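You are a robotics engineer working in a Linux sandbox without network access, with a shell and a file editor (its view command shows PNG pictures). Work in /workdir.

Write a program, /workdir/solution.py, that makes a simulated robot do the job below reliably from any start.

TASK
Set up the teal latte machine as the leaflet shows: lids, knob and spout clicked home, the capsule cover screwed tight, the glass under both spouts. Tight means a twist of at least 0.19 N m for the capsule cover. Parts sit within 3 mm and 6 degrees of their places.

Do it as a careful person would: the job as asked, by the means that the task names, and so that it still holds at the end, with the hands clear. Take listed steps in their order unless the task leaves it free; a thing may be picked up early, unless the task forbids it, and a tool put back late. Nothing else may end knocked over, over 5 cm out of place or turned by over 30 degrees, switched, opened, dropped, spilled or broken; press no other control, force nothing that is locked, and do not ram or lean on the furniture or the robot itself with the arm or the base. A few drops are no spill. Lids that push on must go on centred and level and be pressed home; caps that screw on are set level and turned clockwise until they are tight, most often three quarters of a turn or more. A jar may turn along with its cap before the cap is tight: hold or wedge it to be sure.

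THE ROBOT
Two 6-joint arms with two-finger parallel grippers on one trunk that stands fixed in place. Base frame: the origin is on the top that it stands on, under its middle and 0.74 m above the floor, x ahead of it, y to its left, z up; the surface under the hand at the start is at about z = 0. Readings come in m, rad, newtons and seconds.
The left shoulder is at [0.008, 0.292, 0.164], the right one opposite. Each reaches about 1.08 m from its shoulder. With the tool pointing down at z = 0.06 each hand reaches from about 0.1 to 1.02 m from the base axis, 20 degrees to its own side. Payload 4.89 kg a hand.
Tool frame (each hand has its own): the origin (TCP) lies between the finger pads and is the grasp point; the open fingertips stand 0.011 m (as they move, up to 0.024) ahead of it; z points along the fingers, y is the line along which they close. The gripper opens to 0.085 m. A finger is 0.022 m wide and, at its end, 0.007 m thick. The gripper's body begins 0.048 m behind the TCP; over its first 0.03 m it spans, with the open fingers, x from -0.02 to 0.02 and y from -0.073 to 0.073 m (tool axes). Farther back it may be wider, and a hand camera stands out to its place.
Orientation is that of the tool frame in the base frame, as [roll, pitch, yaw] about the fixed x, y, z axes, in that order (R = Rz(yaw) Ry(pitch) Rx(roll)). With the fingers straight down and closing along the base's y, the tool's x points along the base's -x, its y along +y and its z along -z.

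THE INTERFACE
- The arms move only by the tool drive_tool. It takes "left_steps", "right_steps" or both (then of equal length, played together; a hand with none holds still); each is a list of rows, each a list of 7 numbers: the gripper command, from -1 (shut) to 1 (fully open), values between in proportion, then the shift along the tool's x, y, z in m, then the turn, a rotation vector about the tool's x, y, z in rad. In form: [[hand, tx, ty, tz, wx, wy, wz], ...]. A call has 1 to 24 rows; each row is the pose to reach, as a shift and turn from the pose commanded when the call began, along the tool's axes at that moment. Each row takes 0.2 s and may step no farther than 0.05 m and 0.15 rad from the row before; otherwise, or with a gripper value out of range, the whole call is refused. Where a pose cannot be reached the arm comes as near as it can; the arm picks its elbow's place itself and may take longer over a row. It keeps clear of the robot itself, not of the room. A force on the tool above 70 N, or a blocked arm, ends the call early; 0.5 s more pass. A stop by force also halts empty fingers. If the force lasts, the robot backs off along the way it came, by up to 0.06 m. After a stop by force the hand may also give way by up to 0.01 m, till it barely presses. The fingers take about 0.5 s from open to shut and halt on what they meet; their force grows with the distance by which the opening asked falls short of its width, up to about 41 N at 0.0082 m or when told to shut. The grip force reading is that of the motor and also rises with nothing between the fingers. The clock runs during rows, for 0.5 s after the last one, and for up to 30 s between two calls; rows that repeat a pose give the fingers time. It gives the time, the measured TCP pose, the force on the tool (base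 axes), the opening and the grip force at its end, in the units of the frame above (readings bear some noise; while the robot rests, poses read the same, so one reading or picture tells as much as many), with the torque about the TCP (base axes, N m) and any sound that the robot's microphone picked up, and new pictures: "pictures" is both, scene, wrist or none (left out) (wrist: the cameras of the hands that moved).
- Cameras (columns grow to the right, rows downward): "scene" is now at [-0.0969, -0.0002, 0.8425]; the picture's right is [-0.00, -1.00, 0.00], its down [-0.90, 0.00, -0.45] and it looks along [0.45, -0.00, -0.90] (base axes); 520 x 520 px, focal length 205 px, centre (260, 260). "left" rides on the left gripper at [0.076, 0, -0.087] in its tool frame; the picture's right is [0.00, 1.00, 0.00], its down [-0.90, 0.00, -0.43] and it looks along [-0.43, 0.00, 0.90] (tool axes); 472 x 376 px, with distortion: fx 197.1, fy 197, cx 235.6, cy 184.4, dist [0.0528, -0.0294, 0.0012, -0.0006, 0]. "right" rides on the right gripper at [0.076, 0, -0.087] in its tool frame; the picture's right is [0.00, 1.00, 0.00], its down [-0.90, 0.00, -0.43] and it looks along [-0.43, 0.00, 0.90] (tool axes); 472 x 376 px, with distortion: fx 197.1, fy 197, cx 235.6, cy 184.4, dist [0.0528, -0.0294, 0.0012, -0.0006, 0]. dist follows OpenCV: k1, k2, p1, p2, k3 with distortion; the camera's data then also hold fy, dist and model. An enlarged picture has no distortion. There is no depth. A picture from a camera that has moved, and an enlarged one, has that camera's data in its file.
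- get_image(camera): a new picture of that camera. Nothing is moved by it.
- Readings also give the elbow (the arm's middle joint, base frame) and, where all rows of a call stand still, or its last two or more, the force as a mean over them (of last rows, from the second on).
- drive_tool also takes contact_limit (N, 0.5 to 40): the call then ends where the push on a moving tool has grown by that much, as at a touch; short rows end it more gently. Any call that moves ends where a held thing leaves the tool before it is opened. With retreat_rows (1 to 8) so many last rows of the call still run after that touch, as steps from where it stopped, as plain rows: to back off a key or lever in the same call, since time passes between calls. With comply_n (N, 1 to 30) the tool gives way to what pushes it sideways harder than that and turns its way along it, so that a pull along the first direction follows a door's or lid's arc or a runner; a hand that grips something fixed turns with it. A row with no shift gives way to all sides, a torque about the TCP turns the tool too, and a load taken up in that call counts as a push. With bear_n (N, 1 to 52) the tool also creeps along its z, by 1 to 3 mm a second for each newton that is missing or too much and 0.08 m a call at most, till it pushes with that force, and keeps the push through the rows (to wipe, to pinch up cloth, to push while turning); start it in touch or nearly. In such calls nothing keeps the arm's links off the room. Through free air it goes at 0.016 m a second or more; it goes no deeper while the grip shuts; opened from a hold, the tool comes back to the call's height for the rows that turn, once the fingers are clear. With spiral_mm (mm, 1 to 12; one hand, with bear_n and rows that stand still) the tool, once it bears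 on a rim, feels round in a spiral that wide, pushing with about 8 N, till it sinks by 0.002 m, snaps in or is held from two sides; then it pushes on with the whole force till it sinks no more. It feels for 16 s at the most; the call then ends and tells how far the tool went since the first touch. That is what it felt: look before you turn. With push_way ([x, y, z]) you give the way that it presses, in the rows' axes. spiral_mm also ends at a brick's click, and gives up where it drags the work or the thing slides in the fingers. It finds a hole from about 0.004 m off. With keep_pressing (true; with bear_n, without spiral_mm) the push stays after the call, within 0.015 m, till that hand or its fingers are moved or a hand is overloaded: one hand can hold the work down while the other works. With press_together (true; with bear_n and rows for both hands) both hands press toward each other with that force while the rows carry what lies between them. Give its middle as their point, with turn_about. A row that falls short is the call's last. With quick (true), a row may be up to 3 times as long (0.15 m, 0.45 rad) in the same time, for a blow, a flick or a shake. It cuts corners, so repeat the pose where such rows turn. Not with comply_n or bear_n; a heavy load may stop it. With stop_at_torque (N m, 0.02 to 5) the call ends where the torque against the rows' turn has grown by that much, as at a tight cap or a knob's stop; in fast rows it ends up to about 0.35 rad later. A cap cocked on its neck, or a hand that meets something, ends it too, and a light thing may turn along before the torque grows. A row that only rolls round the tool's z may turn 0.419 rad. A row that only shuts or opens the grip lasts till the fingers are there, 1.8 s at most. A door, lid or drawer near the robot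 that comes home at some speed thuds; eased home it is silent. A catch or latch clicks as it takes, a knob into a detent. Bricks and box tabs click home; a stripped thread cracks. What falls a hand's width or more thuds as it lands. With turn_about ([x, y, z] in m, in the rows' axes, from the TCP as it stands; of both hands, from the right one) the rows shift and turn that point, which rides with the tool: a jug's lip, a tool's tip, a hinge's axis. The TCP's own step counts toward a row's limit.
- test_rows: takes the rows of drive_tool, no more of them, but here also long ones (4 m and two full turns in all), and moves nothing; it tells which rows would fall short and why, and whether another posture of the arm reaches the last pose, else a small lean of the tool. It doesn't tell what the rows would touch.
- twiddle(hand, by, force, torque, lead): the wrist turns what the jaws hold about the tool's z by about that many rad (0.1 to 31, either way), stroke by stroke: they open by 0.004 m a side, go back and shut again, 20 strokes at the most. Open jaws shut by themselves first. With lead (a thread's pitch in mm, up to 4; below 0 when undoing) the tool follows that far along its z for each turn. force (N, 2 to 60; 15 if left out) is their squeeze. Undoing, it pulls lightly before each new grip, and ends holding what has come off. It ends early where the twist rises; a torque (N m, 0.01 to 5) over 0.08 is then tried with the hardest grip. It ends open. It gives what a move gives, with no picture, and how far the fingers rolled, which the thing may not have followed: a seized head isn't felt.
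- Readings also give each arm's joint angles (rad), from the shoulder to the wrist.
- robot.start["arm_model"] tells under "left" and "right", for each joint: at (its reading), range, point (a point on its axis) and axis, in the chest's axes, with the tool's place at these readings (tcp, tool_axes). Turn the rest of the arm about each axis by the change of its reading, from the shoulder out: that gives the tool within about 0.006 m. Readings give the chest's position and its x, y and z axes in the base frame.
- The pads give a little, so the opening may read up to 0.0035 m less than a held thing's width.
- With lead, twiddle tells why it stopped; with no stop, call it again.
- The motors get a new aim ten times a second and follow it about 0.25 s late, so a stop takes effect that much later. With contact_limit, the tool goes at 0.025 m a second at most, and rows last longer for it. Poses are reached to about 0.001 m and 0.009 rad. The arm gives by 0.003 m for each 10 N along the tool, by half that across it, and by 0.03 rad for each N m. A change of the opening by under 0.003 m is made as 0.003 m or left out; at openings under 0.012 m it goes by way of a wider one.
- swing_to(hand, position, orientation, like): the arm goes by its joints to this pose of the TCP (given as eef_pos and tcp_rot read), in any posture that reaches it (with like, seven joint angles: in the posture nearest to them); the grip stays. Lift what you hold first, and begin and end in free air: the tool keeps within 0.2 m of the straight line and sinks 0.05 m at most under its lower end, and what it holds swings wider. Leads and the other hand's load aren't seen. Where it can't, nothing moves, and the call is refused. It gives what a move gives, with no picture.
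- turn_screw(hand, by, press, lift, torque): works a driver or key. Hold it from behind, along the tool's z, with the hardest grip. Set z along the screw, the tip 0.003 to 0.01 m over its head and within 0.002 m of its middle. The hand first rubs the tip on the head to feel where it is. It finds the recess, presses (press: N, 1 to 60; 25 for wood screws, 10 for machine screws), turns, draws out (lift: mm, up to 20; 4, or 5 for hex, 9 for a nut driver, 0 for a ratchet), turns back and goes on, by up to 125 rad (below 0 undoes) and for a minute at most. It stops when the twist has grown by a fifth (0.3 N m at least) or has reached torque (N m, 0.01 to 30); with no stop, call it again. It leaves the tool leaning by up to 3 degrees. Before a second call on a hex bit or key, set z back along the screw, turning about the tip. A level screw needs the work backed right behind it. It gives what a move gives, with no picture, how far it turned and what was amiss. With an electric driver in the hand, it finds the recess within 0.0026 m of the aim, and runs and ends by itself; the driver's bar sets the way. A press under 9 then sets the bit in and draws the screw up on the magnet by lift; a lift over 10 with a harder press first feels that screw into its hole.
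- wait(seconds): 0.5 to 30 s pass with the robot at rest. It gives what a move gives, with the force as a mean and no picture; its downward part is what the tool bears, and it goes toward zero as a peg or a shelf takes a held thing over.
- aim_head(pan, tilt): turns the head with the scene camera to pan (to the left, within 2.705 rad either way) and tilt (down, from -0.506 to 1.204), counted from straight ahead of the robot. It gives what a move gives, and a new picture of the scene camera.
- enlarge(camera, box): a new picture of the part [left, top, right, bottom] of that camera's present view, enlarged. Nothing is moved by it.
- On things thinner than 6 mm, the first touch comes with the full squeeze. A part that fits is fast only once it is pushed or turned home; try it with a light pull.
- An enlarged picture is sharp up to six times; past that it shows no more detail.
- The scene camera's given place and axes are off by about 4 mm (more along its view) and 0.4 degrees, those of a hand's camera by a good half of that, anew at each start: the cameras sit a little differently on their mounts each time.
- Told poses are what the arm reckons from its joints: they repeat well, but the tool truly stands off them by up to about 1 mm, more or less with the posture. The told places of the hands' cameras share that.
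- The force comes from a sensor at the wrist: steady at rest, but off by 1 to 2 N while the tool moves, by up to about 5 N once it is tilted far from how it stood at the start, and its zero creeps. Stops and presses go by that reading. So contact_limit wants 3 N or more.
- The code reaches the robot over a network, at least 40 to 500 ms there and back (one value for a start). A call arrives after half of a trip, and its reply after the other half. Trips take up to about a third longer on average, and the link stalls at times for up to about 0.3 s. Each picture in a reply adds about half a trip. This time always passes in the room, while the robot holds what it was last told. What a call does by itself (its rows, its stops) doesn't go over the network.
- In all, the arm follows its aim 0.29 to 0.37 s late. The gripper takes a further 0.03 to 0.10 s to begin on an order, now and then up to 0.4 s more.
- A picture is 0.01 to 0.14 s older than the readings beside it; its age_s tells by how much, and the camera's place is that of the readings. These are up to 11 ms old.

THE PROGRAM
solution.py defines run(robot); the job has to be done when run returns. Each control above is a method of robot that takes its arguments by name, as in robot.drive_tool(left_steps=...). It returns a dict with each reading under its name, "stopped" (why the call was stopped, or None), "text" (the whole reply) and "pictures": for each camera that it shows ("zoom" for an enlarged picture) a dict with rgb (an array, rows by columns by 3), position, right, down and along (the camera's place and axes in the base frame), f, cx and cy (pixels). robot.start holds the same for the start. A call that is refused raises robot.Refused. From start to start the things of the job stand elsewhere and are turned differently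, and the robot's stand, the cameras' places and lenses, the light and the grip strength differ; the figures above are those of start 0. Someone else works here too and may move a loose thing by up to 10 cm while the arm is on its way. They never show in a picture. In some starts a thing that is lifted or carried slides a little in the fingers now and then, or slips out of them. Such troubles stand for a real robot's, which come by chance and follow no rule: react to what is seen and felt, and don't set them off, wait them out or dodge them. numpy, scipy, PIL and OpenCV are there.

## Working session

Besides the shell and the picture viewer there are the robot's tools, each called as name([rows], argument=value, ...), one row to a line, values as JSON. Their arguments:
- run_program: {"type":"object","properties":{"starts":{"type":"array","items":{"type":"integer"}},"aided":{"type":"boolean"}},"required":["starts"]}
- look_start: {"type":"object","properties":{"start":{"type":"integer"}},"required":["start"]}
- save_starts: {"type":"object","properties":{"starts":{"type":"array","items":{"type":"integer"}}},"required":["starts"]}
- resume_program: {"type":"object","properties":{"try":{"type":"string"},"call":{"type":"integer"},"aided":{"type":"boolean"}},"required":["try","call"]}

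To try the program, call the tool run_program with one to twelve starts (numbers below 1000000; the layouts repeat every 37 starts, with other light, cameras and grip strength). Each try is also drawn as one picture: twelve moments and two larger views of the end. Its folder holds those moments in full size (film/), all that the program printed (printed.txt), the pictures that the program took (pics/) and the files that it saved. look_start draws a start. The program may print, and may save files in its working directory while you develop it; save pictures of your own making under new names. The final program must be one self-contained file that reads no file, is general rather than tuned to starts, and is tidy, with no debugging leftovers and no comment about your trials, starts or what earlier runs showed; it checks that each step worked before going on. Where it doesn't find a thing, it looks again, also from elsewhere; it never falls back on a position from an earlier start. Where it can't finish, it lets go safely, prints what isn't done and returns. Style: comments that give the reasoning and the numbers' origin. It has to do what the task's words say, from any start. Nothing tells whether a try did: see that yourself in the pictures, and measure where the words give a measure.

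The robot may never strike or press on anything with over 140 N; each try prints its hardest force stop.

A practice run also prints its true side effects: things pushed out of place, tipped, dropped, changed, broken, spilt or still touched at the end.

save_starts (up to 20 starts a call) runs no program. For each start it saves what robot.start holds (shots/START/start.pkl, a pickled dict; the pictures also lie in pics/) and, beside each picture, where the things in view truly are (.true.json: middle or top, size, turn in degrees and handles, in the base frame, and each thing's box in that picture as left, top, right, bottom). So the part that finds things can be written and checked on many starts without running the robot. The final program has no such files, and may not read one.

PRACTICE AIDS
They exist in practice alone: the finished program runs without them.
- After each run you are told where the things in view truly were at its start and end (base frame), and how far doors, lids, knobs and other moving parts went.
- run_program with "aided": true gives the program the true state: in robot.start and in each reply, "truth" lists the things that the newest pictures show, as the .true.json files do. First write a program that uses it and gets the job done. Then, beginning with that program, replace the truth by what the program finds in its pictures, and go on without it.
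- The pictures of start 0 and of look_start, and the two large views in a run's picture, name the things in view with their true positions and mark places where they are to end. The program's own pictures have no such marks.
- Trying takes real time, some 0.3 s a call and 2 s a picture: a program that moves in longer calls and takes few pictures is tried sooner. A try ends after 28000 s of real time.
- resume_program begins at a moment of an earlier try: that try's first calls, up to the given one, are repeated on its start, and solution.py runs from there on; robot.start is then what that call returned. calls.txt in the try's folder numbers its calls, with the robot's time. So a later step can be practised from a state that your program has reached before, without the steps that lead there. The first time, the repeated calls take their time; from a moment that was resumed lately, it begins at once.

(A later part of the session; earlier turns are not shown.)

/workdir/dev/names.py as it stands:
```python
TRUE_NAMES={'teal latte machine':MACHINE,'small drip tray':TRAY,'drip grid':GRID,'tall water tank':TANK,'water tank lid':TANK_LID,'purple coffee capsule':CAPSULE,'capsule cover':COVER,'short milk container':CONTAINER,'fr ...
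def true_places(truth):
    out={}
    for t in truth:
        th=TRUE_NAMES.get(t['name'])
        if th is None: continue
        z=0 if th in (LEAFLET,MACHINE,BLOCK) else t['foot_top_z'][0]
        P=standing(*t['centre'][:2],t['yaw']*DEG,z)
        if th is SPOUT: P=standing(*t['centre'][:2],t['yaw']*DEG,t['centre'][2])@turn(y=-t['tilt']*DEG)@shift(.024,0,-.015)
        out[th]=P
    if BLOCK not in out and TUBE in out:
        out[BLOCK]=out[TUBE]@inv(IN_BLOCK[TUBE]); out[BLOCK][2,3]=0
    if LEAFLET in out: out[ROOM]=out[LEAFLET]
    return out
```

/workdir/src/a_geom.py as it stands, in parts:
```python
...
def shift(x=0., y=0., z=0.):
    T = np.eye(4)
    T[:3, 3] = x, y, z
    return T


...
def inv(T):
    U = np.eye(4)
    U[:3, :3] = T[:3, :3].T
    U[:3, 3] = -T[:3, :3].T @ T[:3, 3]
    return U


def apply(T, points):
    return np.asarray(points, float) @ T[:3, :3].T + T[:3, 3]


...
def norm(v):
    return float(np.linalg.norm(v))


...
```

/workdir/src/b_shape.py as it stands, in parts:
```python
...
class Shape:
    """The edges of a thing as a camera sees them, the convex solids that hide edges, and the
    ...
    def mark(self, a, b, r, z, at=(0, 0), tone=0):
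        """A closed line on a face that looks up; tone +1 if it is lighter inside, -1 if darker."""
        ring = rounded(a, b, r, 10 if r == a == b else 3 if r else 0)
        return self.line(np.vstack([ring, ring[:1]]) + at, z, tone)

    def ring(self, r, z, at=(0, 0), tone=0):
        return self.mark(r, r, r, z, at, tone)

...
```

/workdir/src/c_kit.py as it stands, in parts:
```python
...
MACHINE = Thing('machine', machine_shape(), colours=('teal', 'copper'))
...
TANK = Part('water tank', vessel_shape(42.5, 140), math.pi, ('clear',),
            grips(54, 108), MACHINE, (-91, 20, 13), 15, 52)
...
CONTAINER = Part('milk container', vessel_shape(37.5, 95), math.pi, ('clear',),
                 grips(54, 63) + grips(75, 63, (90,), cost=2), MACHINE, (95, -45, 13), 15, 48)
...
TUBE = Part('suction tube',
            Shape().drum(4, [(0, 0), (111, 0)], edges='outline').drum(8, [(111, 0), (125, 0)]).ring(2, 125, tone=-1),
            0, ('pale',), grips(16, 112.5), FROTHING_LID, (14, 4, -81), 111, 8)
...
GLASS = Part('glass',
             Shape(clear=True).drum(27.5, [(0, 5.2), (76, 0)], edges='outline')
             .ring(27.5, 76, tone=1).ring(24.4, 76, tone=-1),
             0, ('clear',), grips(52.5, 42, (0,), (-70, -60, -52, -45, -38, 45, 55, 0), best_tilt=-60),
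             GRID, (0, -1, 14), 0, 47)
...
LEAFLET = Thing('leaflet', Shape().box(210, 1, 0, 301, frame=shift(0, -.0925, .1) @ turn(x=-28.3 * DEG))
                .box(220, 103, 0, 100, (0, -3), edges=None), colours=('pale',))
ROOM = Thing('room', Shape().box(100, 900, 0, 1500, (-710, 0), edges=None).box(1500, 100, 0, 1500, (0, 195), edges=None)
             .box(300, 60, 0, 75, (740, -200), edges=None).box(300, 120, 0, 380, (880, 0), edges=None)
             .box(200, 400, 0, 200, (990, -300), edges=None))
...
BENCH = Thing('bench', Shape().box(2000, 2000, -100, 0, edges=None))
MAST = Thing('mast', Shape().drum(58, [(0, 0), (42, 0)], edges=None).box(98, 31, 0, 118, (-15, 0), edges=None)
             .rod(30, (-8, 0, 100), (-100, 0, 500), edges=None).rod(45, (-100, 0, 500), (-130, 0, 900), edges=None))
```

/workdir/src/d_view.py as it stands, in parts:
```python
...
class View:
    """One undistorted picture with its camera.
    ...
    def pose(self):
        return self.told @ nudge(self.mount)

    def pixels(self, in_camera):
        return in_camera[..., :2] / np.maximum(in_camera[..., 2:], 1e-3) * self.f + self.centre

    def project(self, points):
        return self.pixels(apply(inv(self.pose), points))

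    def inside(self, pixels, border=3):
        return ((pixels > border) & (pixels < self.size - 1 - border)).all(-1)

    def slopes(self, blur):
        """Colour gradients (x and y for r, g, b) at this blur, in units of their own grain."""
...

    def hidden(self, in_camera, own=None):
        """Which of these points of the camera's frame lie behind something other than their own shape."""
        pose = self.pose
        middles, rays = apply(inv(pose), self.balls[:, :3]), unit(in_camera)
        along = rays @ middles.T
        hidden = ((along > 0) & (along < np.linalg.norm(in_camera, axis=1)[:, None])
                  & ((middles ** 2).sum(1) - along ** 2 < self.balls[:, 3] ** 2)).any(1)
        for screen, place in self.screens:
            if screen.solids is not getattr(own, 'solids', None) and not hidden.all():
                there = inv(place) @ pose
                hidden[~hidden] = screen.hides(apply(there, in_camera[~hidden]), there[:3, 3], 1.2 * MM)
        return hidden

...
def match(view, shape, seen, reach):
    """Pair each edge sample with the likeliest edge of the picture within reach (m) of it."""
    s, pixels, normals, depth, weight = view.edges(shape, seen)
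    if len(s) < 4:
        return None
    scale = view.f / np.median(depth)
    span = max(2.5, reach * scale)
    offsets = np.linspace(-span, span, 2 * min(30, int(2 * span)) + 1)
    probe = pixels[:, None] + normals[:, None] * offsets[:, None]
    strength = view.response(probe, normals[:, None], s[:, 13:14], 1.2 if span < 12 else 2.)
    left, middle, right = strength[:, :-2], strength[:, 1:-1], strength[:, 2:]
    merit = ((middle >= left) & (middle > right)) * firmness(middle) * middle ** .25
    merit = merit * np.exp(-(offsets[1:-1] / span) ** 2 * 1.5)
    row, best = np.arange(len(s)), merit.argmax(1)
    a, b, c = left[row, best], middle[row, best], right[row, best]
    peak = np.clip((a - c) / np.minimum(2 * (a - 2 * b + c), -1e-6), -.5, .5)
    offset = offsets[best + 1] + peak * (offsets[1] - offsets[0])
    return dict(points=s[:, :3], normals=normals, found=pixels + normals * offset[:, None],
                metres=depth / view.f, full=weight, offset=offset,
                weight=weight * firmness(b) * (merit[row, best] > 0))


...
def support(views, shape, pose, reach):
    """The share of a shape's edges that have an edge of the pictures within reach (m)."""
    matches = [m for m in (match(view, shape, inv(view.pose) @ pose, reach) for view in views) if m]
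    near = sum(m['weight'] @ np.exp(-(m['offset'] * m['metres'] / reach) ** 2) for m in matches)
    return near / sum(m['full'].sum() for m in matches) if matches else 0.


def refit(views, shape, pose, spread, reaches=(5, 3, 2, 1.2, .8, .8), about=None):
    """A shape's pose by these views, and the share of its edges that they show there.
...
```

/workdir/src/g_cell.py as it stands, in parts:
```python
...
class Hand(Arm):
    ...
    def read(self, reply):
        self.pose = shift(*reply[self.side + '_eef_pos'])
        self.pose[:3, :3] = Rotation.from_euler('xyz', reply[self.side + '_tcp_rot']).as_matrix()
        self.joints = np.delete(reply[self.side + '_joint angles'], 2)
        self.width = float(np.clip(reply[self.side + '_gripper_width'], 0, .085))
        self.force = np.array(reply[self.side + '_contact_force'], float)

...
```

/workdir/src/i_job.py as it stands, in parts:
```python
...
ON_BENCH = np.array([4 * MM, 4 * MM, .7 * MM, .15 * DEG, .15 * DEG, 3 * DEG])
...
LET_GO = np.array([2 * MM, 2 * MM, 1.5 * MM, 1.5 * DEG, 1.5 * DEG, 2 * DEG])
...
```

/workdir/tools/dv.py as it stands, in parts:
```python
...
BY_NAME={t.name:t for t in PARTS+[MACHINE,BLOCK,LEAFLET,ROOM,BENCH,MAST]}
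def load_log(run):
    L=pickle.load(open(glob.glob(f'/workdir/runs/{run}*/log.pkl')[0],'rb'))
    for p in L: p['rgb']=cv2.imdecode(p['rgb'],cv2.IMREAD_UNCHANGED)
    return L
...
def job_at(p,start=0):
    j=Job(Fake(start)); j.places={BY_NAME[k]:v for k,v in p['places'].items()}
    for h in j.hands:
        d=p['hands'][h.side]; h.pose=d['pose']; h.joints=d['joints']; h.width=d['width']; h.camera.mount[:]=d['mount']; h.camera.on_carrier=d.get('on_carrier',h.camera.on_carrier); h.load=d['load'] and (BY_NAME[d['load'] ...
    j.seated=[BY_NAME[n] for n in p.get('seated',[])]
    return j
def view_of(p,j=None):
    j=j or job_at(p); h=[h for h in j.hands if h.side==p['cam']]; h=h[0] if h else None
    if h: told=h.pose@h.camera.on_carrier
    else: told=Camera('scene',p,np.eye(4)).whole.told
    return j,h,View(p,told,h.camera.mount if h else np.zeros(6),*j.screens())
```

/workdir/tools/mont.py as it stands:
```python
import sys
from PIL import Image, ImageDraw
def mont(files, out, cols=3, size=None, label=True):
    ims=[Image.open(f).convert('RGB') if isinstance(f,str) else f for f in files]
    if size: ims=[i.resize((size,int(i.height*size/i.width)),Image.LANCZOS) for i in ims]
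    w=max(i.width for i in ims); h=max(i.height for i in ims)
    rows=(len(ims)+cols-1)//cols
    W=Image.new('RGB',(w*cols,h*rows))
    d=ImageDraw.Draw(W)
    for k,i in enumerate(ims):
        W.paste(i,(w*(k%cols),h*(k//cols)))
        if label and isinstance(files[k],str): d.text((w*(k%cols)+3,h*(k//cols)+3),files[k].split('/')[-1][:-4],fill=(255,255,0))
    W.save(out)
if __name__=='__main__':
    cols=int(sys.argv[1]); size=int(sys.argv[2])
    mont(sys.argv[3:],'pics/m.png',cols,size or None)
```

View /workdir/pics/m.png

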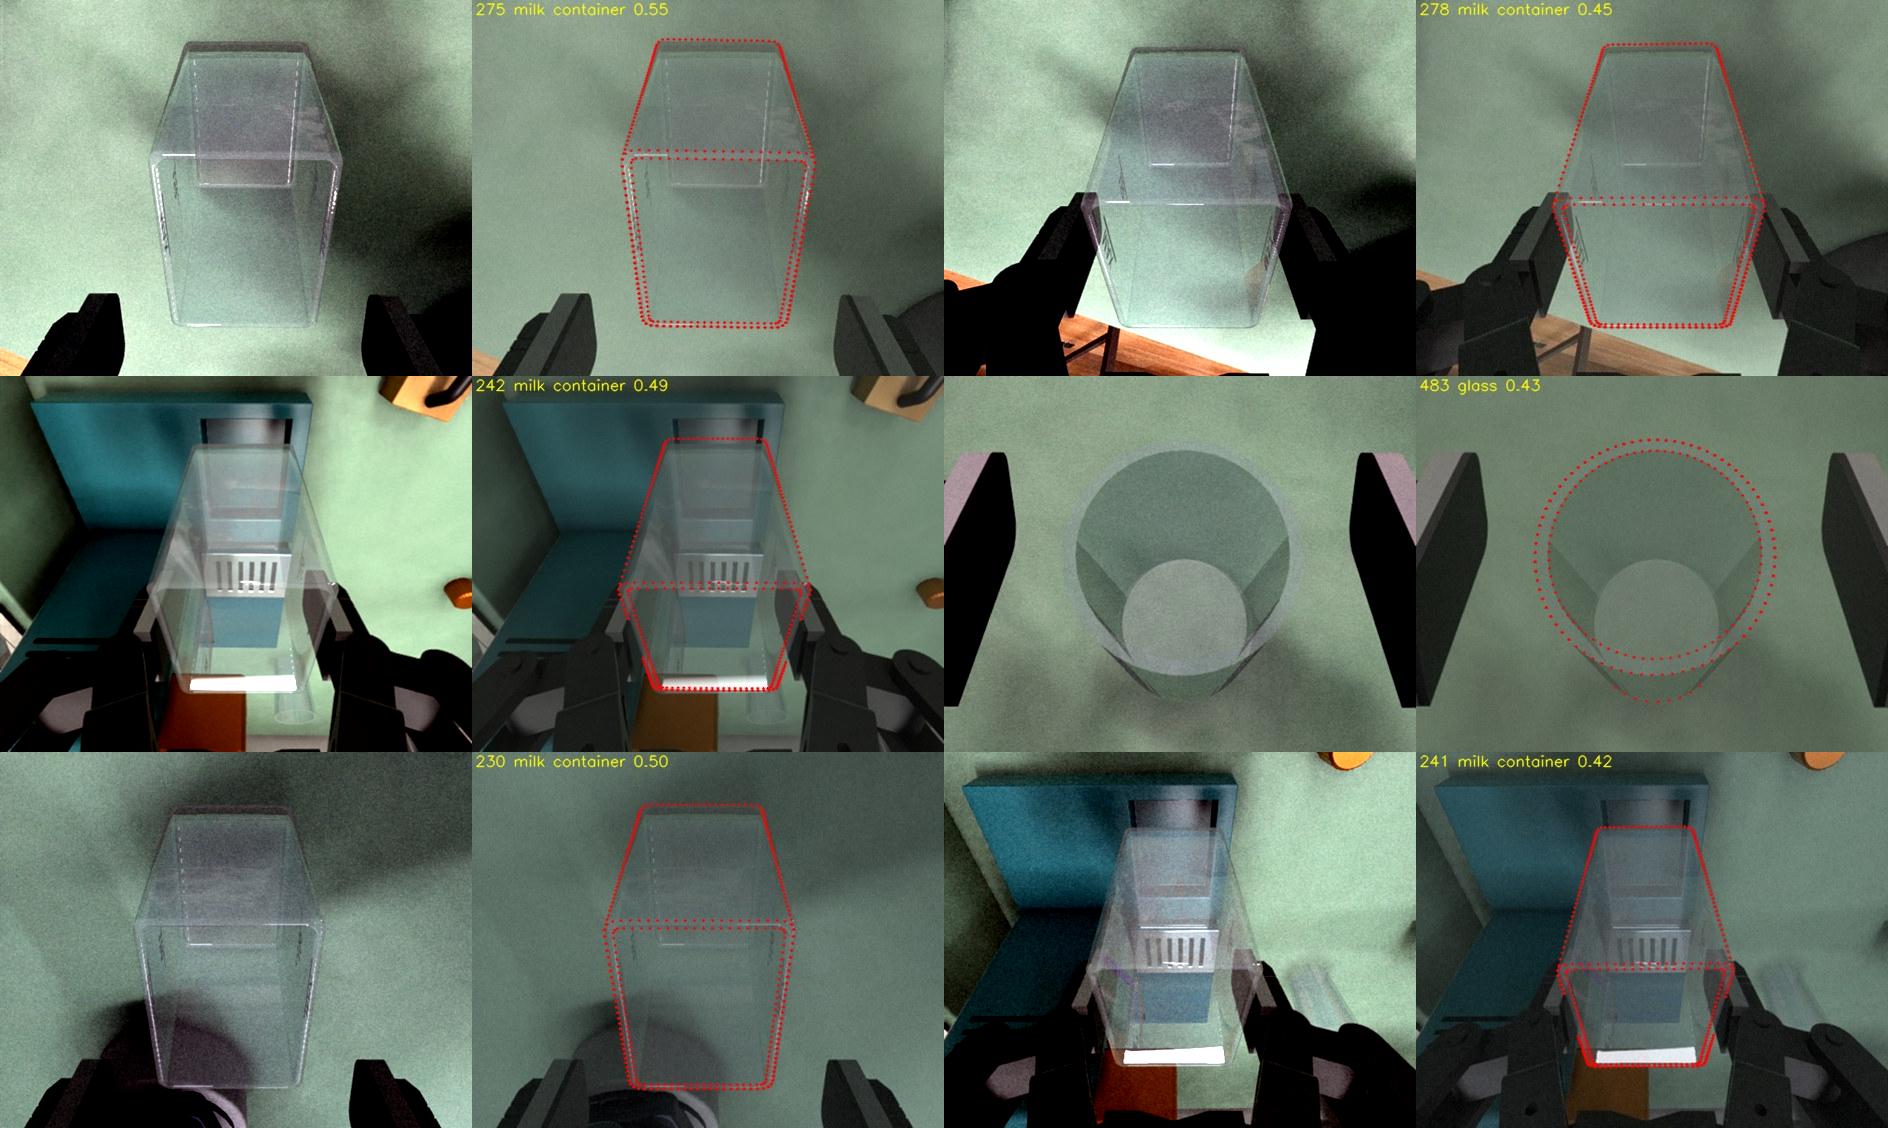

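```bash
cd /workdir && cat dev/t17.py tools/dims.py && cat > dev/t19.py <<'E'
# collect close looks at clear parts -> /tmp/clear.pkl
exec(open('tools/dv.py').read())
import re
out=[]
for r in range(37,49):
    run=f'009_start{r}'; L=load_log(run); txt=open(f'runs/{run}/printed.txt').read()
    seen={}
    for n,name in re.findall(r'#(\d+) fit (milk container|glass|water tank) met',txt):
        p=[q for q in L if q['n']==int(n)][0]
        key=(name,p['stage'])
        seen[key]=seen.get(key,0)+1
        if seen[key]<=2: out.append((r,name,p))
pickle.dump(out,open('/tmp/clear.pkl','wb')); print(len(out))
E
python3 dev/t19.py
```

```text
exec(open('/workdir/tools/dv.py').read())
import time
REV={v.name:k for k,v in TRUE_NAMES.items()}
for run in sys.argv[1:]:
    L=load_log(run); cnt={}
    for p in L:
        if p['stage']=='measure_load':
            j,h,v=view_of(p); part=h.load[0]; cnt[part]=cnt.get(part,0)+1
            if cnt[part]>2: continue
            j.look=lambda *a: v; pred=h.load_pose; t0=time.time()
            try: j.measure_load(h)
            except Trouble as e: print(e)
            t=p['truth'][REV[part.name]]; c=apply(h.load_pose,(-.024 if part is SPOUT else 0,0,t['size'][2]/2))
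            print(run,p['n'],part.name,'moved',(h.load_pose-pred)[:3,3]*1e3,'err',(c-t['centre'])*1e3,'lean',round(lean_of(h.load_pose)/DEG,1),t['tilt'],'%.1fs'%(time.time()-t0))
import copy
def dimfit(views,pieces,pose_of,x0,sp,fixed={},reaches=(2,1.5,1,.7,.7),show=(),cols=3,scale=1.3,out='pics/m.png'):
    """pieces: name->(shape,centre,screens fn)"""
    n=len(pieces); k0=len(x0); T=[]
    for j,v in enumerate(views):
        for i,(k,(s,c,scr)) in enumerate(pieces.items()):
            vv=copy.copy(v); vv.screens=v.screens+[(o,pose_of(np.array(x0),j,True)) for o in scr]
            def seen(x,j=j,i=i,c=np.array(c)*MM):
                q=x[k0+5*i:k0+5+5*i]
                return pose_of(x,j,False)@shift(*(c+q[:3]))@np.diag([1+q[3],1+q[4],1,1])@shift(*-c)
            T.append((vv,s,seen))
    sp2=np.r_[sp,np.tile([.002,.002,.002,.05,.05],n)]
    for i,k in enumerate(pieces):
        for a in fixed.get(k,''): sp2[k0+5*i+'xyzab'.index(a)]=1e-6
    x,q,e=fit(T,np.r_[x0,np.zeros(5*n)],sp2,reaches)
    for i,(k,(s,c,_)) in enumerate(pieces.items()):
        qq=x[k0+5*i:k0+5+5*i]; half=np.ptp(s.samples[:,:2],axis=0)/2*1e3
        ms=[match(vv,ss,se(x),.7e-3) for vv,ss,se in T[i::n]]; ms=[m for m in ms if m]
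        w=sum((m['weight']*np.exp(-(m['offset']*m['metres']/.5e-3)**2)).sum() for m in ms)/max(1e-9,sum(m['full'].sum() for m in ms))
        print(f'{k:10s}',np.array(c)+qq[:3]*1e3,'half',half*(1+qq[3:]),'err',e[k0+5*i:k0+3+5*i]*1e3,'met %.2f'%w)
    ims=[]
    for j in show:
        a=np.array(draw(views[j],[],scale,str(j)))
        for vv,s,seen in T[j*n:(j+1)*n]:
            for p in vv.edges(s,seen(x))[1]: cv2.circle(a,tuple(np.round(((p+.5)*scale-.5)*8).astype(int)),6,(255,0,0),-1,cv2.LINE_AA,3)
        ims.append(Image.fromarray(a))
    if ims and out: mont(ims,out,cols)
    return x[:k0],q,ims
def toolT(p):
    T=np.eye(4); T[:3,3]=p['pose'][0]; T[:3,:3]=p['pose'][1]; return T
134
```

```bash
cd /workdir && cat > dev/t20.py <<'E'
# floor height/size and rim height of clear parts, with truth poses on the bench
exec(open('tools/dv.py').read())
D=pickle.load(open('/tmp/clear.pkl','rb'))
for name,half in (('milk container',37.5),('water tank',42.5),('glass',0)):
    part=BY_NAME[name]; V=[]
    for r,n,p in D:
        if n==name and p['stage']=='measure':
            j,h,v=view_of(p); T=true_places(p['truth'].values())[part]
            T2,met=refit([v],part.shape,T,np.array([1e-3,1e-3,.3e-3,1e-4,1e-4,.01])); V.append((v,T2))
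    print(name,len(V),[t['size'] for t in p['truth'].values() if TRUE_NAMES.get(t['name']) is part])
    for z in (2,3,4,5,6,7,8,9,10):
        row=[]
        for d in (-1,-.5,0,.5,1):
            s=Shape(clear=True).mark(half-2.5+d,24.5+d,1.5,z,tone=1) if half else Shape(clear=True).ring(19.8+d,z,tone=1)
            row.append(np.mean([support([v],s,T,.7e-3) for v,T in V]))
        print(z,np.array(row))
E
python3 dev/t20.py
```

```text
milk container 18 [[0.075, 0.054, 0.095]]
2 [0.28 0.24 0.14 0.12 0.15]
3 [0.32 0.22 0.14 0.17 0.23]
4 [0.38 0.25 0.16 0.18 0.22]
5 [0.42 0.29 0.16 0.13 0.17]
6 [0.38 0.28 0.15 0.1  0.14]
7 [0.29 0.21 0.15 0.12 0.16]
8 [0.2  0.13 0.13 0.16 0.2 ]
9 [0.15 0.08 0.1  0.19 0.25]
10 [0.14 0.06 0.08 0.19 0.27]
water tank 20 [[0.085, 0.054, 0.14]]
2 [0.18 0.1  0.04 0.01 0.03]
3 [0.17 0.09 0.03 0.03 0.07]
4 [0.16 0.08 0.04 0.07 0.12]
5 [0.14 0.08 0.07 0.12 0.13]
6 [0.15 0.11 0.12 0.12 0.09]
7 [0.17 0.15 0.13 0.08 0.06]
8 [0.2  0.16 0.09 0.04 0.05]
9 [0.21 0.12 0.05 0.03 0.06]
10 [0.17 0.07 0.03 0.03 0.08]
glass 12 [[0.055, 0.055, 0.076]]
2 [0.09 0.16 0.21 0.21 0.28]
3 [0.09 0.18 0.24 0.3  0.36]
4 [0.08 0.2  0.31 0.39 0.35]
5 [0.07 0.23 0.45 0.44 0.26]
6 [0.08 0.34 0.54 0.38 0.16]
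7 [0.14 0.45 0.53 0.28 0.1 ]
8 [0.25 0.48 0.46 0.21 0.08]
9 [0.33 0.44 0.35 0.18 0.08]
10 [0.34 0.36 0.28 0.17 0.08]
```

```bash
cd /workdir && sed -i 's/for d in (-1,-.5,0,.5,1)/for d in (-3,-2.5,-2,-1.5,-1,-.5,0,.5)/' dev/t20.py && python3 dev/t20.py && python3 - <<'E'
exec(open('tools/dv.py').read())
D=pickle.load(open('/tmp/clear.pkl','rb'))
ims=[]
for name in ('water tank','milk container','glass'):
    S=[p for r,n,p in D if n==name and p['stage']=='measure'][::4][:4]
    for p in S:
        im=p['rgb'].astype(float); m=np.median(im,(0,1)); ims.append(Image.fromarray(np.clip((im-m)*2.2+m+20,0,255).astype(np.uint8)))
mont(ims,'pics/m.png',4,420)
E
```

```text
milk container 18 [[0.075, 0.054, 0.095]]
2 [0.06 0.11 0.16 0.23 0.28 0.24 0.14 0.12]
3 [0.05 0.07 0.17 0.3  0.32 0.22 0.14 0.17]
4 [0.06 0.05 0.16 0.35 0.38 0.25 0.16 0.18]
5 [0.08 0.08 0.19 0.37 0.42 0.29 0.16 0.13]
6 [0.12 0.15 0.24 0.37 0.38 0.28 0.15 0.1 ]
7 [0.15 0.2  0.29 0.34 0.29 0.21 0.15 0.12]
8 [0.14 0.22 0.32 0.31 0.2  0.13 0.13 0.16]
9 [0.13 0.22 0.32 0.28 0.15 0.08 0.1  0.19]
10 [0.12 0.2  0.29 0.27 0.14 0.06 0.08 0.19]
water tank 20 [[0.085, 0.054, 0.14]]
2 [0.11 0.08 0.1  0.17 0.18 0.1  0.04 0.01]
3 [0.12 0.1  0.12 0.18 0.17 0.09 0.03 0.03]
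4 [0.13 0.13 0.15 0.19 0.16 0.08 0.04 0.07]
5 [0.13 0.16 0.17 0.19 0.14 0.08 0.07 0.12]
6 [0.13 0.18 0.2  0.2  0.15 0.11 0.12 0.12]
7 [0.12 0.19 0.23 0.21 0.17 0.15 0.13 0.08]
8 [0.1  0.2  0.27 0.25 0.2  0.16 0.09 0.04]
9 [0.09 0.21 0.32 0.3  0.21 0.12 0.05 0.03]
10 [0.1  0.24 0.37 0.32 0.17 0.07 0.03 0.03]
glass 12 [[0.055, 0.055, 0.076]]
2 [0.03 0.03 0.03 0.05 0.09 0.16 0.21 0.21]
3 [0.03 0.03 0.03 0.04 0.09 0.18 0.24 0.3 ]
4 [0.03 0.03 0.03 0.03 0.08 0.2  0.31 0.39]
5 [0.03 0.03 0.03 0.03 0.07 0.23 0.45 0.44]
6 [0.04 0.03 0.03 0.03 0.08 0.34 0.54 0.38]
7 [0.04 0.03 0.03 0.04 0.14 0.45 0.53 0.28]
8 [0.04 0.04 0.04 0.08 0.25 0.48 0.46 0.21]
9 [0.05 0.04 0.07 0.16 0.33 0.44 0.35 0.18]
10 [0.05 0.07 0.12 0.23 0.34 0.36 0.28 0.17]
```

View /workdir/pics/m.png

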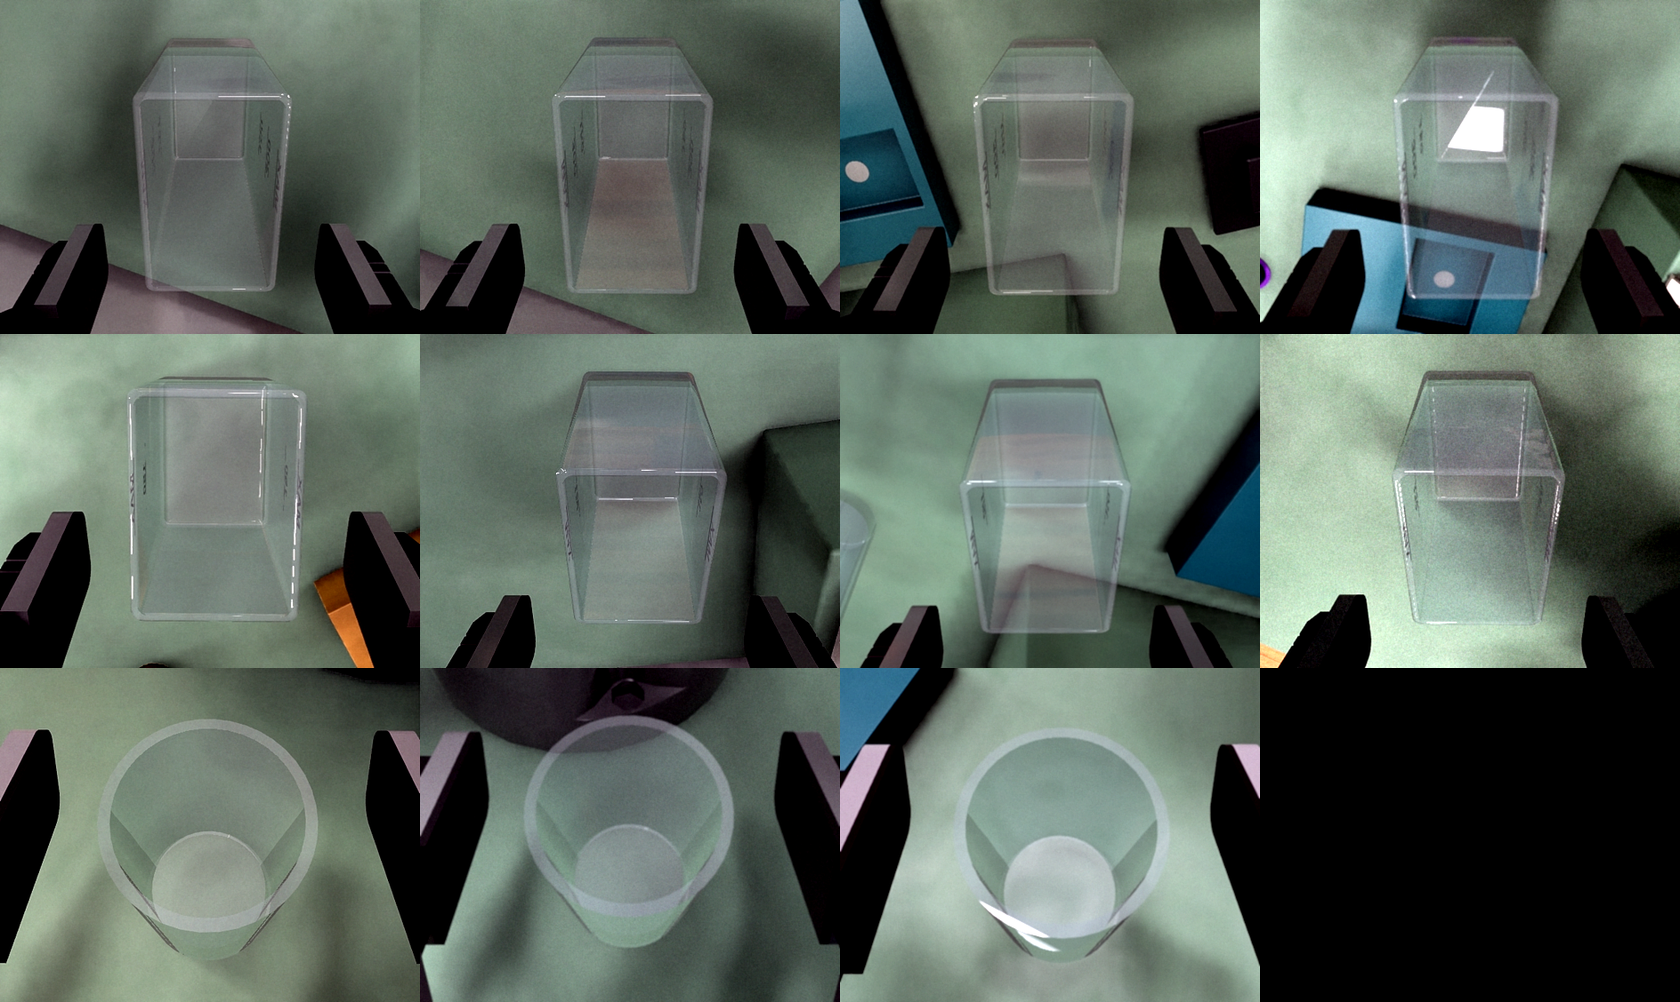

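```bash
cd /workdir && python3 - <<'E'
import re
s=open('src/c_kit.py').read()
s=s.replace(".ring(27.5, 76, tone=1).ring(24.4, 76, tone=-1),",".ring(27.5, 76, tone=1).ring(24.4, 76, tone=-1).ring(19.8, 6.5, tone=1),")
open('src/c_kit.py','w').write(s)
E
cat > dev/t21.py <<'E'
exec(open('tools/dv.py').read())
D=pickle.load(open('/tmp/clear.pkl','rb'))
OPT={}
def response(self, pixels, normals, tone, blur):
    taps=OPT['taps']; d=OPT['d']
    t=normals[...,::-1]*(1,-1)
    g = sum(cv2.remap(self.slopes(blur), (pixels+t*d*(k-(taps-1)/2)).astype(np.float32), None, cv2.INTER_LINEAR) for k in range(taps))/taps*OPT['gain']
    nx, ny = normals[..., :1], normals[..., 1:]
    across = g[..., :3] * nx + g[..., 3:] * ny
    along = g[..., 3:] * nx - g[..., :3] * ny
    strength = np.sqrt(np.maximum((across ** 2 - 2 * along ** 2).sum(-1), 0))
    return np.where(tone * (across@OPT['w']) < 0, 0, strength)
View.response=response
C=[]
for r,n,p in D:
    j,h,v=view_of(p); part=BY_NAME[n]
    T=h.load_pose if p['stage']=='measure_load' else true_places(p['truth'].values())[part]
    if p['stage']=='measure_seat': continue
    C.append((part,p['stage'],v,T,true_places(p['truth'].values())[part]))
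rng=np.random.default_rng(0)
for o in (dict(taps=1,d=0,gain=1,w=(1,1,1)),dict(taps=1,d=0,gain=1,w=(1,-.5,1)),dict(taps=1,d=0,gain=1,w=(1,-1.2,1)),dict(taps=3,d=3,gain=1.6,w=(1,0,1)),dict(taps=5,d=3,gain=2,w=(1,0,1)),dict(taps=5,d=3,gain=2,w=(1,-1,1)),dict(taps=7,d=3,gain=2.4,w=(1,-.5,1))):
    OPT.update(o); print(o); rng=np.random.default_rng(0)
    for part in (TANK,CONTAINER,GLASS):
        good=[];bad=[];err=[]
        for q,stage,v,T,tr in C:
            if q is not part: continue
            f,m=refit([v],part.shape,T@shift(*rng.normal(0,1.5e-3,2)) if stage=='measure' else T,ON_BENCH if stage=='measure' else LET_GO); good.append(m); err.append(norm((f-tr)[:2,3])*1e3)
            a=rng.uniform(0,6.28); f,m=refit([v],part.shape,shift(.03*math.cos(a),.03*math.sin(a))@T,ON_BENCH); bad.append(m)
        print('  ',part.name[:9],'good',np.percentile(good,(0,10,50)),'bad',np.percentile(bad,(50,90,100)),'err',np.percentile(err,(50,90,100)))
E
python3 dev/t21.py
```

```text
{'taps': 1, 'd': 0, 'gain': 1, 'w': (1, 1, 1)}
   water tan good [0.52 0.59 0.69] bad [0.1  0.23 0.43] err [0.58 1.14 1.57]
   milk cont good [0.44 0.49 0.59] bad [0.11 0.25 0.31] err [0.88 1.89 3.7 ]
   glass good [0.46 0.63 0.76] bad [0.05 0.12 0.19] err [0.51 1.08 2.26]
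{'taps': 1, 'd': 0, 'gain': 1, 'w': (1, -0.5, 1)}
   water tan good [0.52 0.59 0.69] bad [0.1  0.23 0.43] err [0.58 1.14 1.57]
   milk cont good [0.44 0.5  0.59] bad [0.11 0.24 0.32] err [0.88 1.89 3.7 ]
   glass good [0.47 0.63 0.76] bad [0.06 0.12 0.19] err [0.51 1.08 2.26]
{'taps': 1, 'd': 0, 'gain': 1, 'w': (1, -1.2, 1)}
   water tan good [0.52 0.59 0.69] bad [0.1  0.23 0.43] err [0.58 1.15 1.57]
   milk cont good [0.44 0.51 0.61] bad [0.12 0.24 0.31] err [0.87 1.86 3.7 ]
   glass good [0.48 0.63 0.76] bad [0.05 0.12 0.19] err [0.51 1.08 2.27]
{'taps': 3, 'd': 3, 'gain': 1.6, 'w': (1, 0, 1)}
   water tan good [0.64 0.69 0.75] bad [0.13 0.22 0.48] err [0.59 1.2  2.33]
   milk cont good [0.5  0.53 0.65] bad [0.15 0.22 0.35] err [0.99 1.81 3.53]
   glass good [0.58 0.68 0.82] bad [0.07 0.14 0.21] err [0.52 1.11 2.27]
{'taps': 5, 'd': 3, 'gain': 2, 'w': (1, 0, 1)}
   water tan good [0.68 0.72 0.78] bad [0.14 0.22 0.5 ] err [0.57 1.18 2.39]
   milk cont good [0.53 0.56 0.67] bad [0.17 0.22 0.38] err [0.93 1.89 3.54]
   glass good [0.64 0.69 0.84] bad [0.08 0.14 0.23] err [0.53 1.14 2.31]
{'taps': 5, 'd': 3, 'gain': 2, 'w': (1, -1, 1)}
   water tan good [0.68 0.72 0.78] bad [0.14 0.22 0.5 ] err [0.59 1.19 2.39]
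   milk cont good [0.53 0.57 0.69] bad [0.17 0.22 0.38] err [0.94 1.85 3.54]
   glass good [0.65 0.7  0.83] bad [0.08 0.14 0.23] err [0.53 1.13 2.32]
{'taps': 7, 'd': 3, 'gain': 2.4, 'w': (1, -0.5, 1)}
   water tan good [0.7  0.73 0.8 ] bad [0.15 0.23 0.52] err [0.63 1.25 2.4 ]
   milk cont good [0.54 0.58 0.69] bad [0.18 0.24 0.41] err [0.83 2.13 3.49]
   glass good [0.68 0.72 0.86] bad [0.09 0.15 0.25] err [0.5  1.15 2.35]
```

```bash
cd /workdir && python3 - <<'E'
s=open('src/d_view.py').read()
old=s[s.index("    def response("):s.index("    def hidden(")]
new='''    def response(self, pixels, normals, tone, blur, faint):
        """How strong an edge across these normals is at these pixels (rows by columns).

        A faint edge is averaged over five places along it, which halves the grain.
        """
        steps = [normals[..., ::-1] * (k, -k) for k in ((-6, -3, 0, 3, 6) if faint else (0,))]
        g = sum(cv2.remap(self.slopes(blur), (pixels + step).astype(np.float32), None, cv2.INTER_LINEAR)
                for step in steps) * (.4 if faint else 1)
        nx, ny = normals[..., :1], normals[..., 1:]
        across = g[..., :3] * nx + g[..., 3:] * ny
        along = g[..., 3:] * nx - g[..., :3] * ny
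        strength = np.sqrt(np.maximum((across ** 2 - 2 * along ** 2).sum(-1), 0))
        # Beside the green bench, a clear rim is lighter mainly in red and blue.
        return np.where(tone * (across @ (1, -.5, 1)) < 0, 0, strength)

'''
s=s.replace(old,new).replace("1.2 if span < 12 else 2.)","1.2 if span < 12 else 2., shape.clear)")
open('src/d_view.py','w').write(s)
E
cat > dev/t22.py <<'E'
exec(open('tools/dv.py').read())
D=pickle.load(open('/tmp/clear.pkl','rb'))
for name,half,H in (('milk container',37.5,95),('water tank',42.5,140),('glass',0,76)):
    part=BY_NAME[name]; V=[]
    for r,n,p in D:
        if n==name and p['stage']=='measure':
            j,h,v=view_of(p); T=true_places(p['truth'].values())[part]
            T2,met=refit([v],part.shape,T,ON_BENCH); V.append((v,T2,T))
    print(name,'z',np.mean([a[2,3] for v,a,b in V])*1e3)
    # offsets by edge group
    G={}
    for v,T,_ in V:
        m=match(v,part.shape,inv(v.pose)@T,1.5e-3); eye=apply(inv(T),v.pose[:3,3])
        for P,o,me,w,fu in zip(m['points']*1e3,m['offset'],m['metres'],m['weight'],m['full']):
            if half:
                lvl='top' if P[2]>H-.1 else 'bot' if P[2]<.1 else 'side'
                inner=abs(P[0])<half-2 and abs(P[1])<25
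                side=('end-near' if P[0]*eye[0]>0 else 'end-far') if abs(P[0])>half-3 else 'long'
                key=(lvl,'in' if inner else 'out',side if lvl!='side' else '')
            else: key=(round(P[2]) if P[2] in (0,6.5,76) or P[2]>75.9 else 'side',round(np.hypot(*P[:2])) if P[2]>75.9 else '')
            G.setdefault(key,[]).append((o*me*1e3,w,fu))
    for k,g in sorted(G.items(),key=str):
        g=np.array(g); print('  ',k,len(g),'off',np.percentile(g[:,0],(25,50,75)),'firm %.2f'%(g[:,1].sum()/g[:,2].sum()))
E
python3 dev/t22.py
```

```text
milk container z -0.276477508661409
   ('bot', 'out', 'end-near') 392 off [-0.01  0.08  0.48] firm 0.91
   ('side', 'out', '') 1220 off [-0.2   0.06  0.3 ] firm 0.93
   ('top', 'in', 'end-far') 360 off [-0.14  0.09  0.35] firm 0.90
   ('top', 'in', 'end-near') 360 off [-0.65 -0.26 -0.09] firm 0.91
   ('top', 'in', 'long') 1080 off [-0.46 -0.11  0.07] firm 0.88
   ('top', 'out', 'end-far') 792 off [-0.15 -0.04  0.08] firm 0.91
   ('top', 'out', 'end-near') 400 off [-0.54 -0.12  0.13] firm 0.77
   ('top', 'out', 'long') 2088 off [-0.02  0.08  0.27] firm 0.94
water tank z -0.161693349289476
   ('bot', 'out', 'end-near') 440 off [-0.02  0.09  0.28] firm 0.87
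   ('side', 'out', '') 1105 off [-0.29  0.04  0.27] firm 0.88
   ('top', 'in', 'end-far') 340 off [-0.28 -0.    0.13] firm 0.77
   ('top', 'in', 'end-near') 400 off [-0.34 -0.15 -0.03] firm 0.95
   ('top', 'in', 'long') 1350 off [-0.17 -0.04  0.09] firm 0.92
   ('top', 'out', 'end-far') 584 off [-0.12 -0.03  0.05] firm 0.97
   ('top', 'out', 'end-near') 440 off [-0.12 -0.02  0.13] firm 0.89
   ('top', 'out', 'long') 2624 off [-0.03  0.07  0.23] firm 0.96
glass z 1.2368960739562591
   ('side', '') 782 off [-0.11  0.08  0.32] firm 0.85
   (0, '') 111 off [0.04 0.18 0.32] firm 0.89
   (76, 24) 960 off [-0.08 -0.05 -0.02] firm 0.93
   (76, 27) 1698 off [-0.06 -0.03 -0.  ] firm 0.90
```

```bash
cd /workdir && cat > dev/t23.py <<'E'
exec(open('tools/dv.py').read())
def tints(rgb):
    r,g,b=np.log(cv2.GaussianBlur(rgb.astype(np.float32),(0,0),1.2)+8).transpose(2,0,1)
    return np.dstack([r-g,b-g,(r+g+b)/3])
CELLS=np.array([(x,y,0) for x in np.arange(.03,.6,.01) for y in np.arange(-.45,.56,.01)])
S={}; rng=np.random.default_rng(0); REF=[]
for r in range(37,49):
    L=load_log(f'009_start{r}'); allp=[p for p in L if p['stage']=='survey'][-1]
    for p in L:
        if p['stage'] not in('survey','calibrate') or (p['cam']!='scene' and p['kind']=='zoom') or p['kind']=='scene': continue
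        if r==37 and p['n']>8: continue
        j=job_at(p); j.places.update(true_places(allp['truth'].values())); 
        if r==37: j.places.update(true_places(p['truth'].values()))
        j,h,v=view_of(p,j); t=tints(v.rgb)
        cam=apply(inv(v.pose),CELLS); px=v.pixels(cam); ok=v.inside(px)&(cam[:,2]>.05); ok[ok]=~v.hidden(cam[ok])
        if ok.sum()<50: continue
        P=px[ok].round().astype(int); ref=np.median(t[P[:,1],P[:,0]],0); REF.append((r,p['cam'],*ref))
        clear=np.zeros(t.shape[:2],np.uint8)
        for th,T in j.places.items():
            if th in (BENCH,ROOM,MAST): continue
            pts=np.vstack([apply(T@f,rng.uniform(-.6,.6,(60,3))*s[:3]) for f,s in th.shape.blocks[:1 if th in(LEAFLET,TUBE) else 2 if th is MACHINE else 9]])
            cam=apply(inv(v.pose),pts); q=v.pixels(cam); k=v.inside(q)&(cam[:,2]>.05); k[k]=~v.hidden(cam[k],th.shape)
            if th.shape.clear: cv2.fillConvexPoly(clear,cv2.convexHull(v.project(apply(T,th.shape.hull)).astype(np.int32)),1)
            if k.mean()>.8:
                Q=q[k].round().astype(int)[:40]; S.setdefault(th.name,[]).append(t[Q[:,1],Q[:,0]]-ref)
        P=P[clear[P[:,1],P[:,0]]==0]; P=P[rng.integers(len(P),size=150)]
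        S.setdefault('bench',[]).append(t[P[:,1],P[:,0]]-ref)
pickle.dump((S,REF),open('/tmp/col.pkl','wb'))
for k,v in S.items():
    m=np.array([np.median(a,0) for a in v]) if k!='bench' else np.vstack(v)
    print(f'{k:15s}',len(v),*[np.percentile(m[:,i],(2,15,50,85,98)) for i in range(3)])
E
python3 dev/t23.py; python3 - <<'E'
import pickle,numpy as np
np.set_printoptions(precision=2,suppress=True,linewidth=170)
S,R=pickle.load(open('/tmp/col.pkl','rb'))
for r in (38,39,40,45):
    for c in ('scene','left','right'):
        a=np.array([x[2:] for x in R if x[0]==r and x[1]==c]); print(r,c,a.mean(0),a.std(0))
E
```

```text
tank lid        65 [-0.23 -0.04  0.14  0.15  0.16] [-0.03 -0.01  0.13  0.14  0.15] [-1.3  -1.06 -0.63 -0.2   0.19]
frothing lid    55 [-0.32  0.15  0.18  0.2   0.21] [0.   0.01 0.03 0.06 0.17] [-0.21  0.38  0.52  0.62  0.69]
bench           122 [-0.33 -0.02 -0.    0.02  0.14] [-0.02 -0.01 -0.    0.05  0.17] [-0.91 -0.29  0.    0.14  0.3 ]
froth knob      57 [0.1  0.29 0.55 0.6  0.62] [-0.54 -0.49 -0.44 -0.22  0.  ] [-0.76 -0.55 -0.2   0.26  0.53]
glass           50 [-0.01  0.    0.02  0.05  0.06] [0.03 0.05 0.06 0.07 0.08] [-0.16 -0.03  0.07  0.13  0.17]
water tank      47 [-0.33 -0.19  0.04  0.07  0.1 ] [0.06 0.07 0.08 0.15 0.17] [-0.92 -0.33  0.02  0.09  0.14]
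leaflet         4 [0.15 0.15 0.16 0.16 0.17] [0.07 0.07 0.08 0.08 0.08] [0.28 0.29 0.35 0.43 0.44]
machine         58 [-0.36 -0.28 -0.08  0.49  0.6 ] [-0.49 -0.29  0.14  0.17  0.17] [-0.98 -0.82 -0.37  0.05  0.19]
milk container  50 [-0.    0.01  0.03  0.05  0.07] [0.04 0.05 0.06 0.06 0.08] [-0.16 -0.08  0.02  0.11  0.2 ]
suction tube    24 [0.09 0.1  0.14 0.18 0.2 ] [-0.03 -0.02  0.    0.01  0.02] [-0.13 -0.04  0.    0.07  0.15]
drip grid       31 [0.12 0.14 0.15 0.17 0.18] [0.08 0.09 0.1  0.12 0.13] [-0.15  0.11  0.35  0.5   0.63]
capsule         38 [0.5  0.56 0.59 0.64 0.68] [0.71 0.82 0.85 0.89 0.92] [-1.17 -0.98 -0.81 -0.31  0.02]
capsule cover   44 [-0.01  0.12  0.14  0.15  0.16] [-0.01  0.11  0.13  0.14  0.15] [-1.28 -0.98 -0.66 -0.27  0.24]
drip tray       27 [0.12 0.15 0.15 0.16 0.16] [0.09 0.12 0.13 0.14 0.14] [-1.13 -1.06 -0.86 -0.31 -0.11]
drying block    12 [0.32 0.33 0.34 0.37 0.39] [-0.3  -0.26 -0.2  -0.17 -0.17] [-0.43 -0.19  0.04  0.12  0.22]
38 scene nan nan
38 left [-0.13 -0.12  4.79] [0.01 0.   0.06]
38 right [-0.14 -0.1   4.82] [0.   0.   0.13]
39 scene nan nan
39 left [-0.13 -0.17  4.76] [0.01 0.   0.1 ]
39 right [-0.14 -0.15  4.88] [0.   0.   0.05]
40 scene nan nan
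40 left [-0.14 -0.13  4.75] [0.01 0.   0.07]
40 right [-0.17 -0.11  4.83] [0.   0.   0.08]
45 scene nan nan
45 left [-0.16 -0.08  4.95] [0.   0.   0.07]
45 right [-0.12 -0.13  4.94] [0.   0.   0.07]<stdin>:6: RuntimeWarning: Mean of empty slice.
numpy/_core/_methods.py:144: RuntimeWarning: invalid value encountered in scalar divide
  ret = ret.dtype.type(ret / rcount)
numpy/_core/_methods.py:222: RuntimeWarning: Degrees of freedom <= 0 for slice
  ret = _var(a, axis=axis, dtype=dtype, out=out, ddof=ddof,
numpy/_core/_methods.py:180: RuntimeWarning: invalid value encountered in divide
  arrmean = um.true_divide(arrmean, div, out=arrmean,
numpy/_core/_methods.py:214: RuntimeWarning: invalid value encountered in scalar divide
  ret = ret.dtype.type(ret / rcount)
```

```bash
cd /workdir && grep -n "TRUTH MOVED" runs/0*/printed.txt | cut -c1-200; head -20 runs/009_start37/printed.txt | cut -c1-200; sed -n 1,24p runs/009_start37/calls.txt | cut -c1-150; python3 - <<'E'
exec(open('tools/dv.py').read())
L=load_log('009_start37'); last=None
for p in L[:30]:
    t=p['truth'].get('teal latte machine'); k=(t['centre'],t['yaw'])
    print(p['n'],p['cam'],p['stage'],k,'teal latte machine' in p['seen'],p['hands']['left']['pose'][:3,3],p['hands']['right']['pose'][:3,3]) if k!=last or p['kind']!='zoom' else 0; last=k
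E
```

```text
runs/009_start37/printed.txt:3:    #27 TRUTH MOVED teal latte machine [0.373, -0.061, 0.092] -> [0.421, -0.109, 0.092] tilt 0
runs/009_start44/printed.txt:44:    #152 TRUTH MOVED water tank lid [0.177, 0.109, 0.013] -> [0.188, 0.168, 0.013] tilt 0
#9 == calibrate left
mount [-2.4  -2.73 -2.19] [-0.3  -0.02 -0.09] machine [373.42 -60.77  -0.09] -94.24448751858641
    #27 TRUTH MOVED teal latte machine [0.373, -0.061, 0.092] -> [0.421, -0.109, 0.092] tilt 0
#34 == calibrate right
Traceback (most recent call last):
  File "solution.py", line 1641, in run
    try: Job(robot).work()
         ~~~~~~~~~~~~~~~^^
  File "solution.py", line 1510, in work
    self.survey()
    ~~~~~~~~~~~^^
  File "solution.py", line 1608, in _survey
    self.calibrate(hand)
    ~~~~~~~~~~~~~~^^^^^^
  File "solution.py", line 1583, in g
    try: return f(self,*a,**k)
                ~^^^^^^^^^^^^^
  File "solution.py", line 1291, in calibrate
    raise Trouble(f'the {hand.side} camera does not show the machine where it was found')
<run_path>.Trouble: the right camera does not show the machine where it was found
1 0.1 s get_image
2 0.2 s enlarge
3 0.3 s enlarge
4 0.4 s enlarge
5 0.6 s enlarge
6 0.7 s enlarge
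7 0.8 s enlarge
8 0.9 s enlarge
9 3.5 s drive_tool
10 6.5 s drive_tool
11 6.5 s get_image
12 6.7 s enlarge
13 10.4 s drive_tool
14 10.5 s get_image
15 10.7 s enlarge
16 16.2 s drive_tool
17 17.6 s drive_tool
18 17.6 s get_image
19 17.8 s enlarge
20 20.8 s drive_tool
21 20.8 s get_image
22 20.9 s enlarge
23 21.1 s enlarge
24 21.2 s enlarge
1 scene survey ([0.373, -0.061, 0.092], -94.0) True [0.56 0.05 0.36] [ 0.58 -0.37  0.38]
11 left calibrate ([0.373, -0.061, 0.092], -94.0) True [ 0.33 -0.06  0.29] [ 0.46 -0.29  0.48]
14 left calibrate ([0.373, -0.061, 0.092], -94.0) True [ 0.37 -0.04  0.3 ] [ 0.46 -0.29  0.48]
18 left calibrate ([0.373, -0.061, 0.092], -94.0) True [ 0.37 -0.07  0.3 ] [ 0.46 -0.29  0.48]
21 left survey ([0.373, -0.061, 0.092], -94.0) True [0.16 0.01 0.24] [ 0.46 -0.29  0.48]
28 left survey ([0.421, -0.109, 0.092], -93.0) True [0.47 0.26 0.24] [ 0.46 -0.29  0.48]
36 right calibrate ([0.421, -0.109, 0.092], -93.0) True [0.46 0.28 0.48] [ 0.33 -0.06  0.29]
39 right calibrate ([0.421, -0.109, 0.092], -93.0) True [0.46 0.28 0.48] [ 0.37 -0.08  0.3 ]
```

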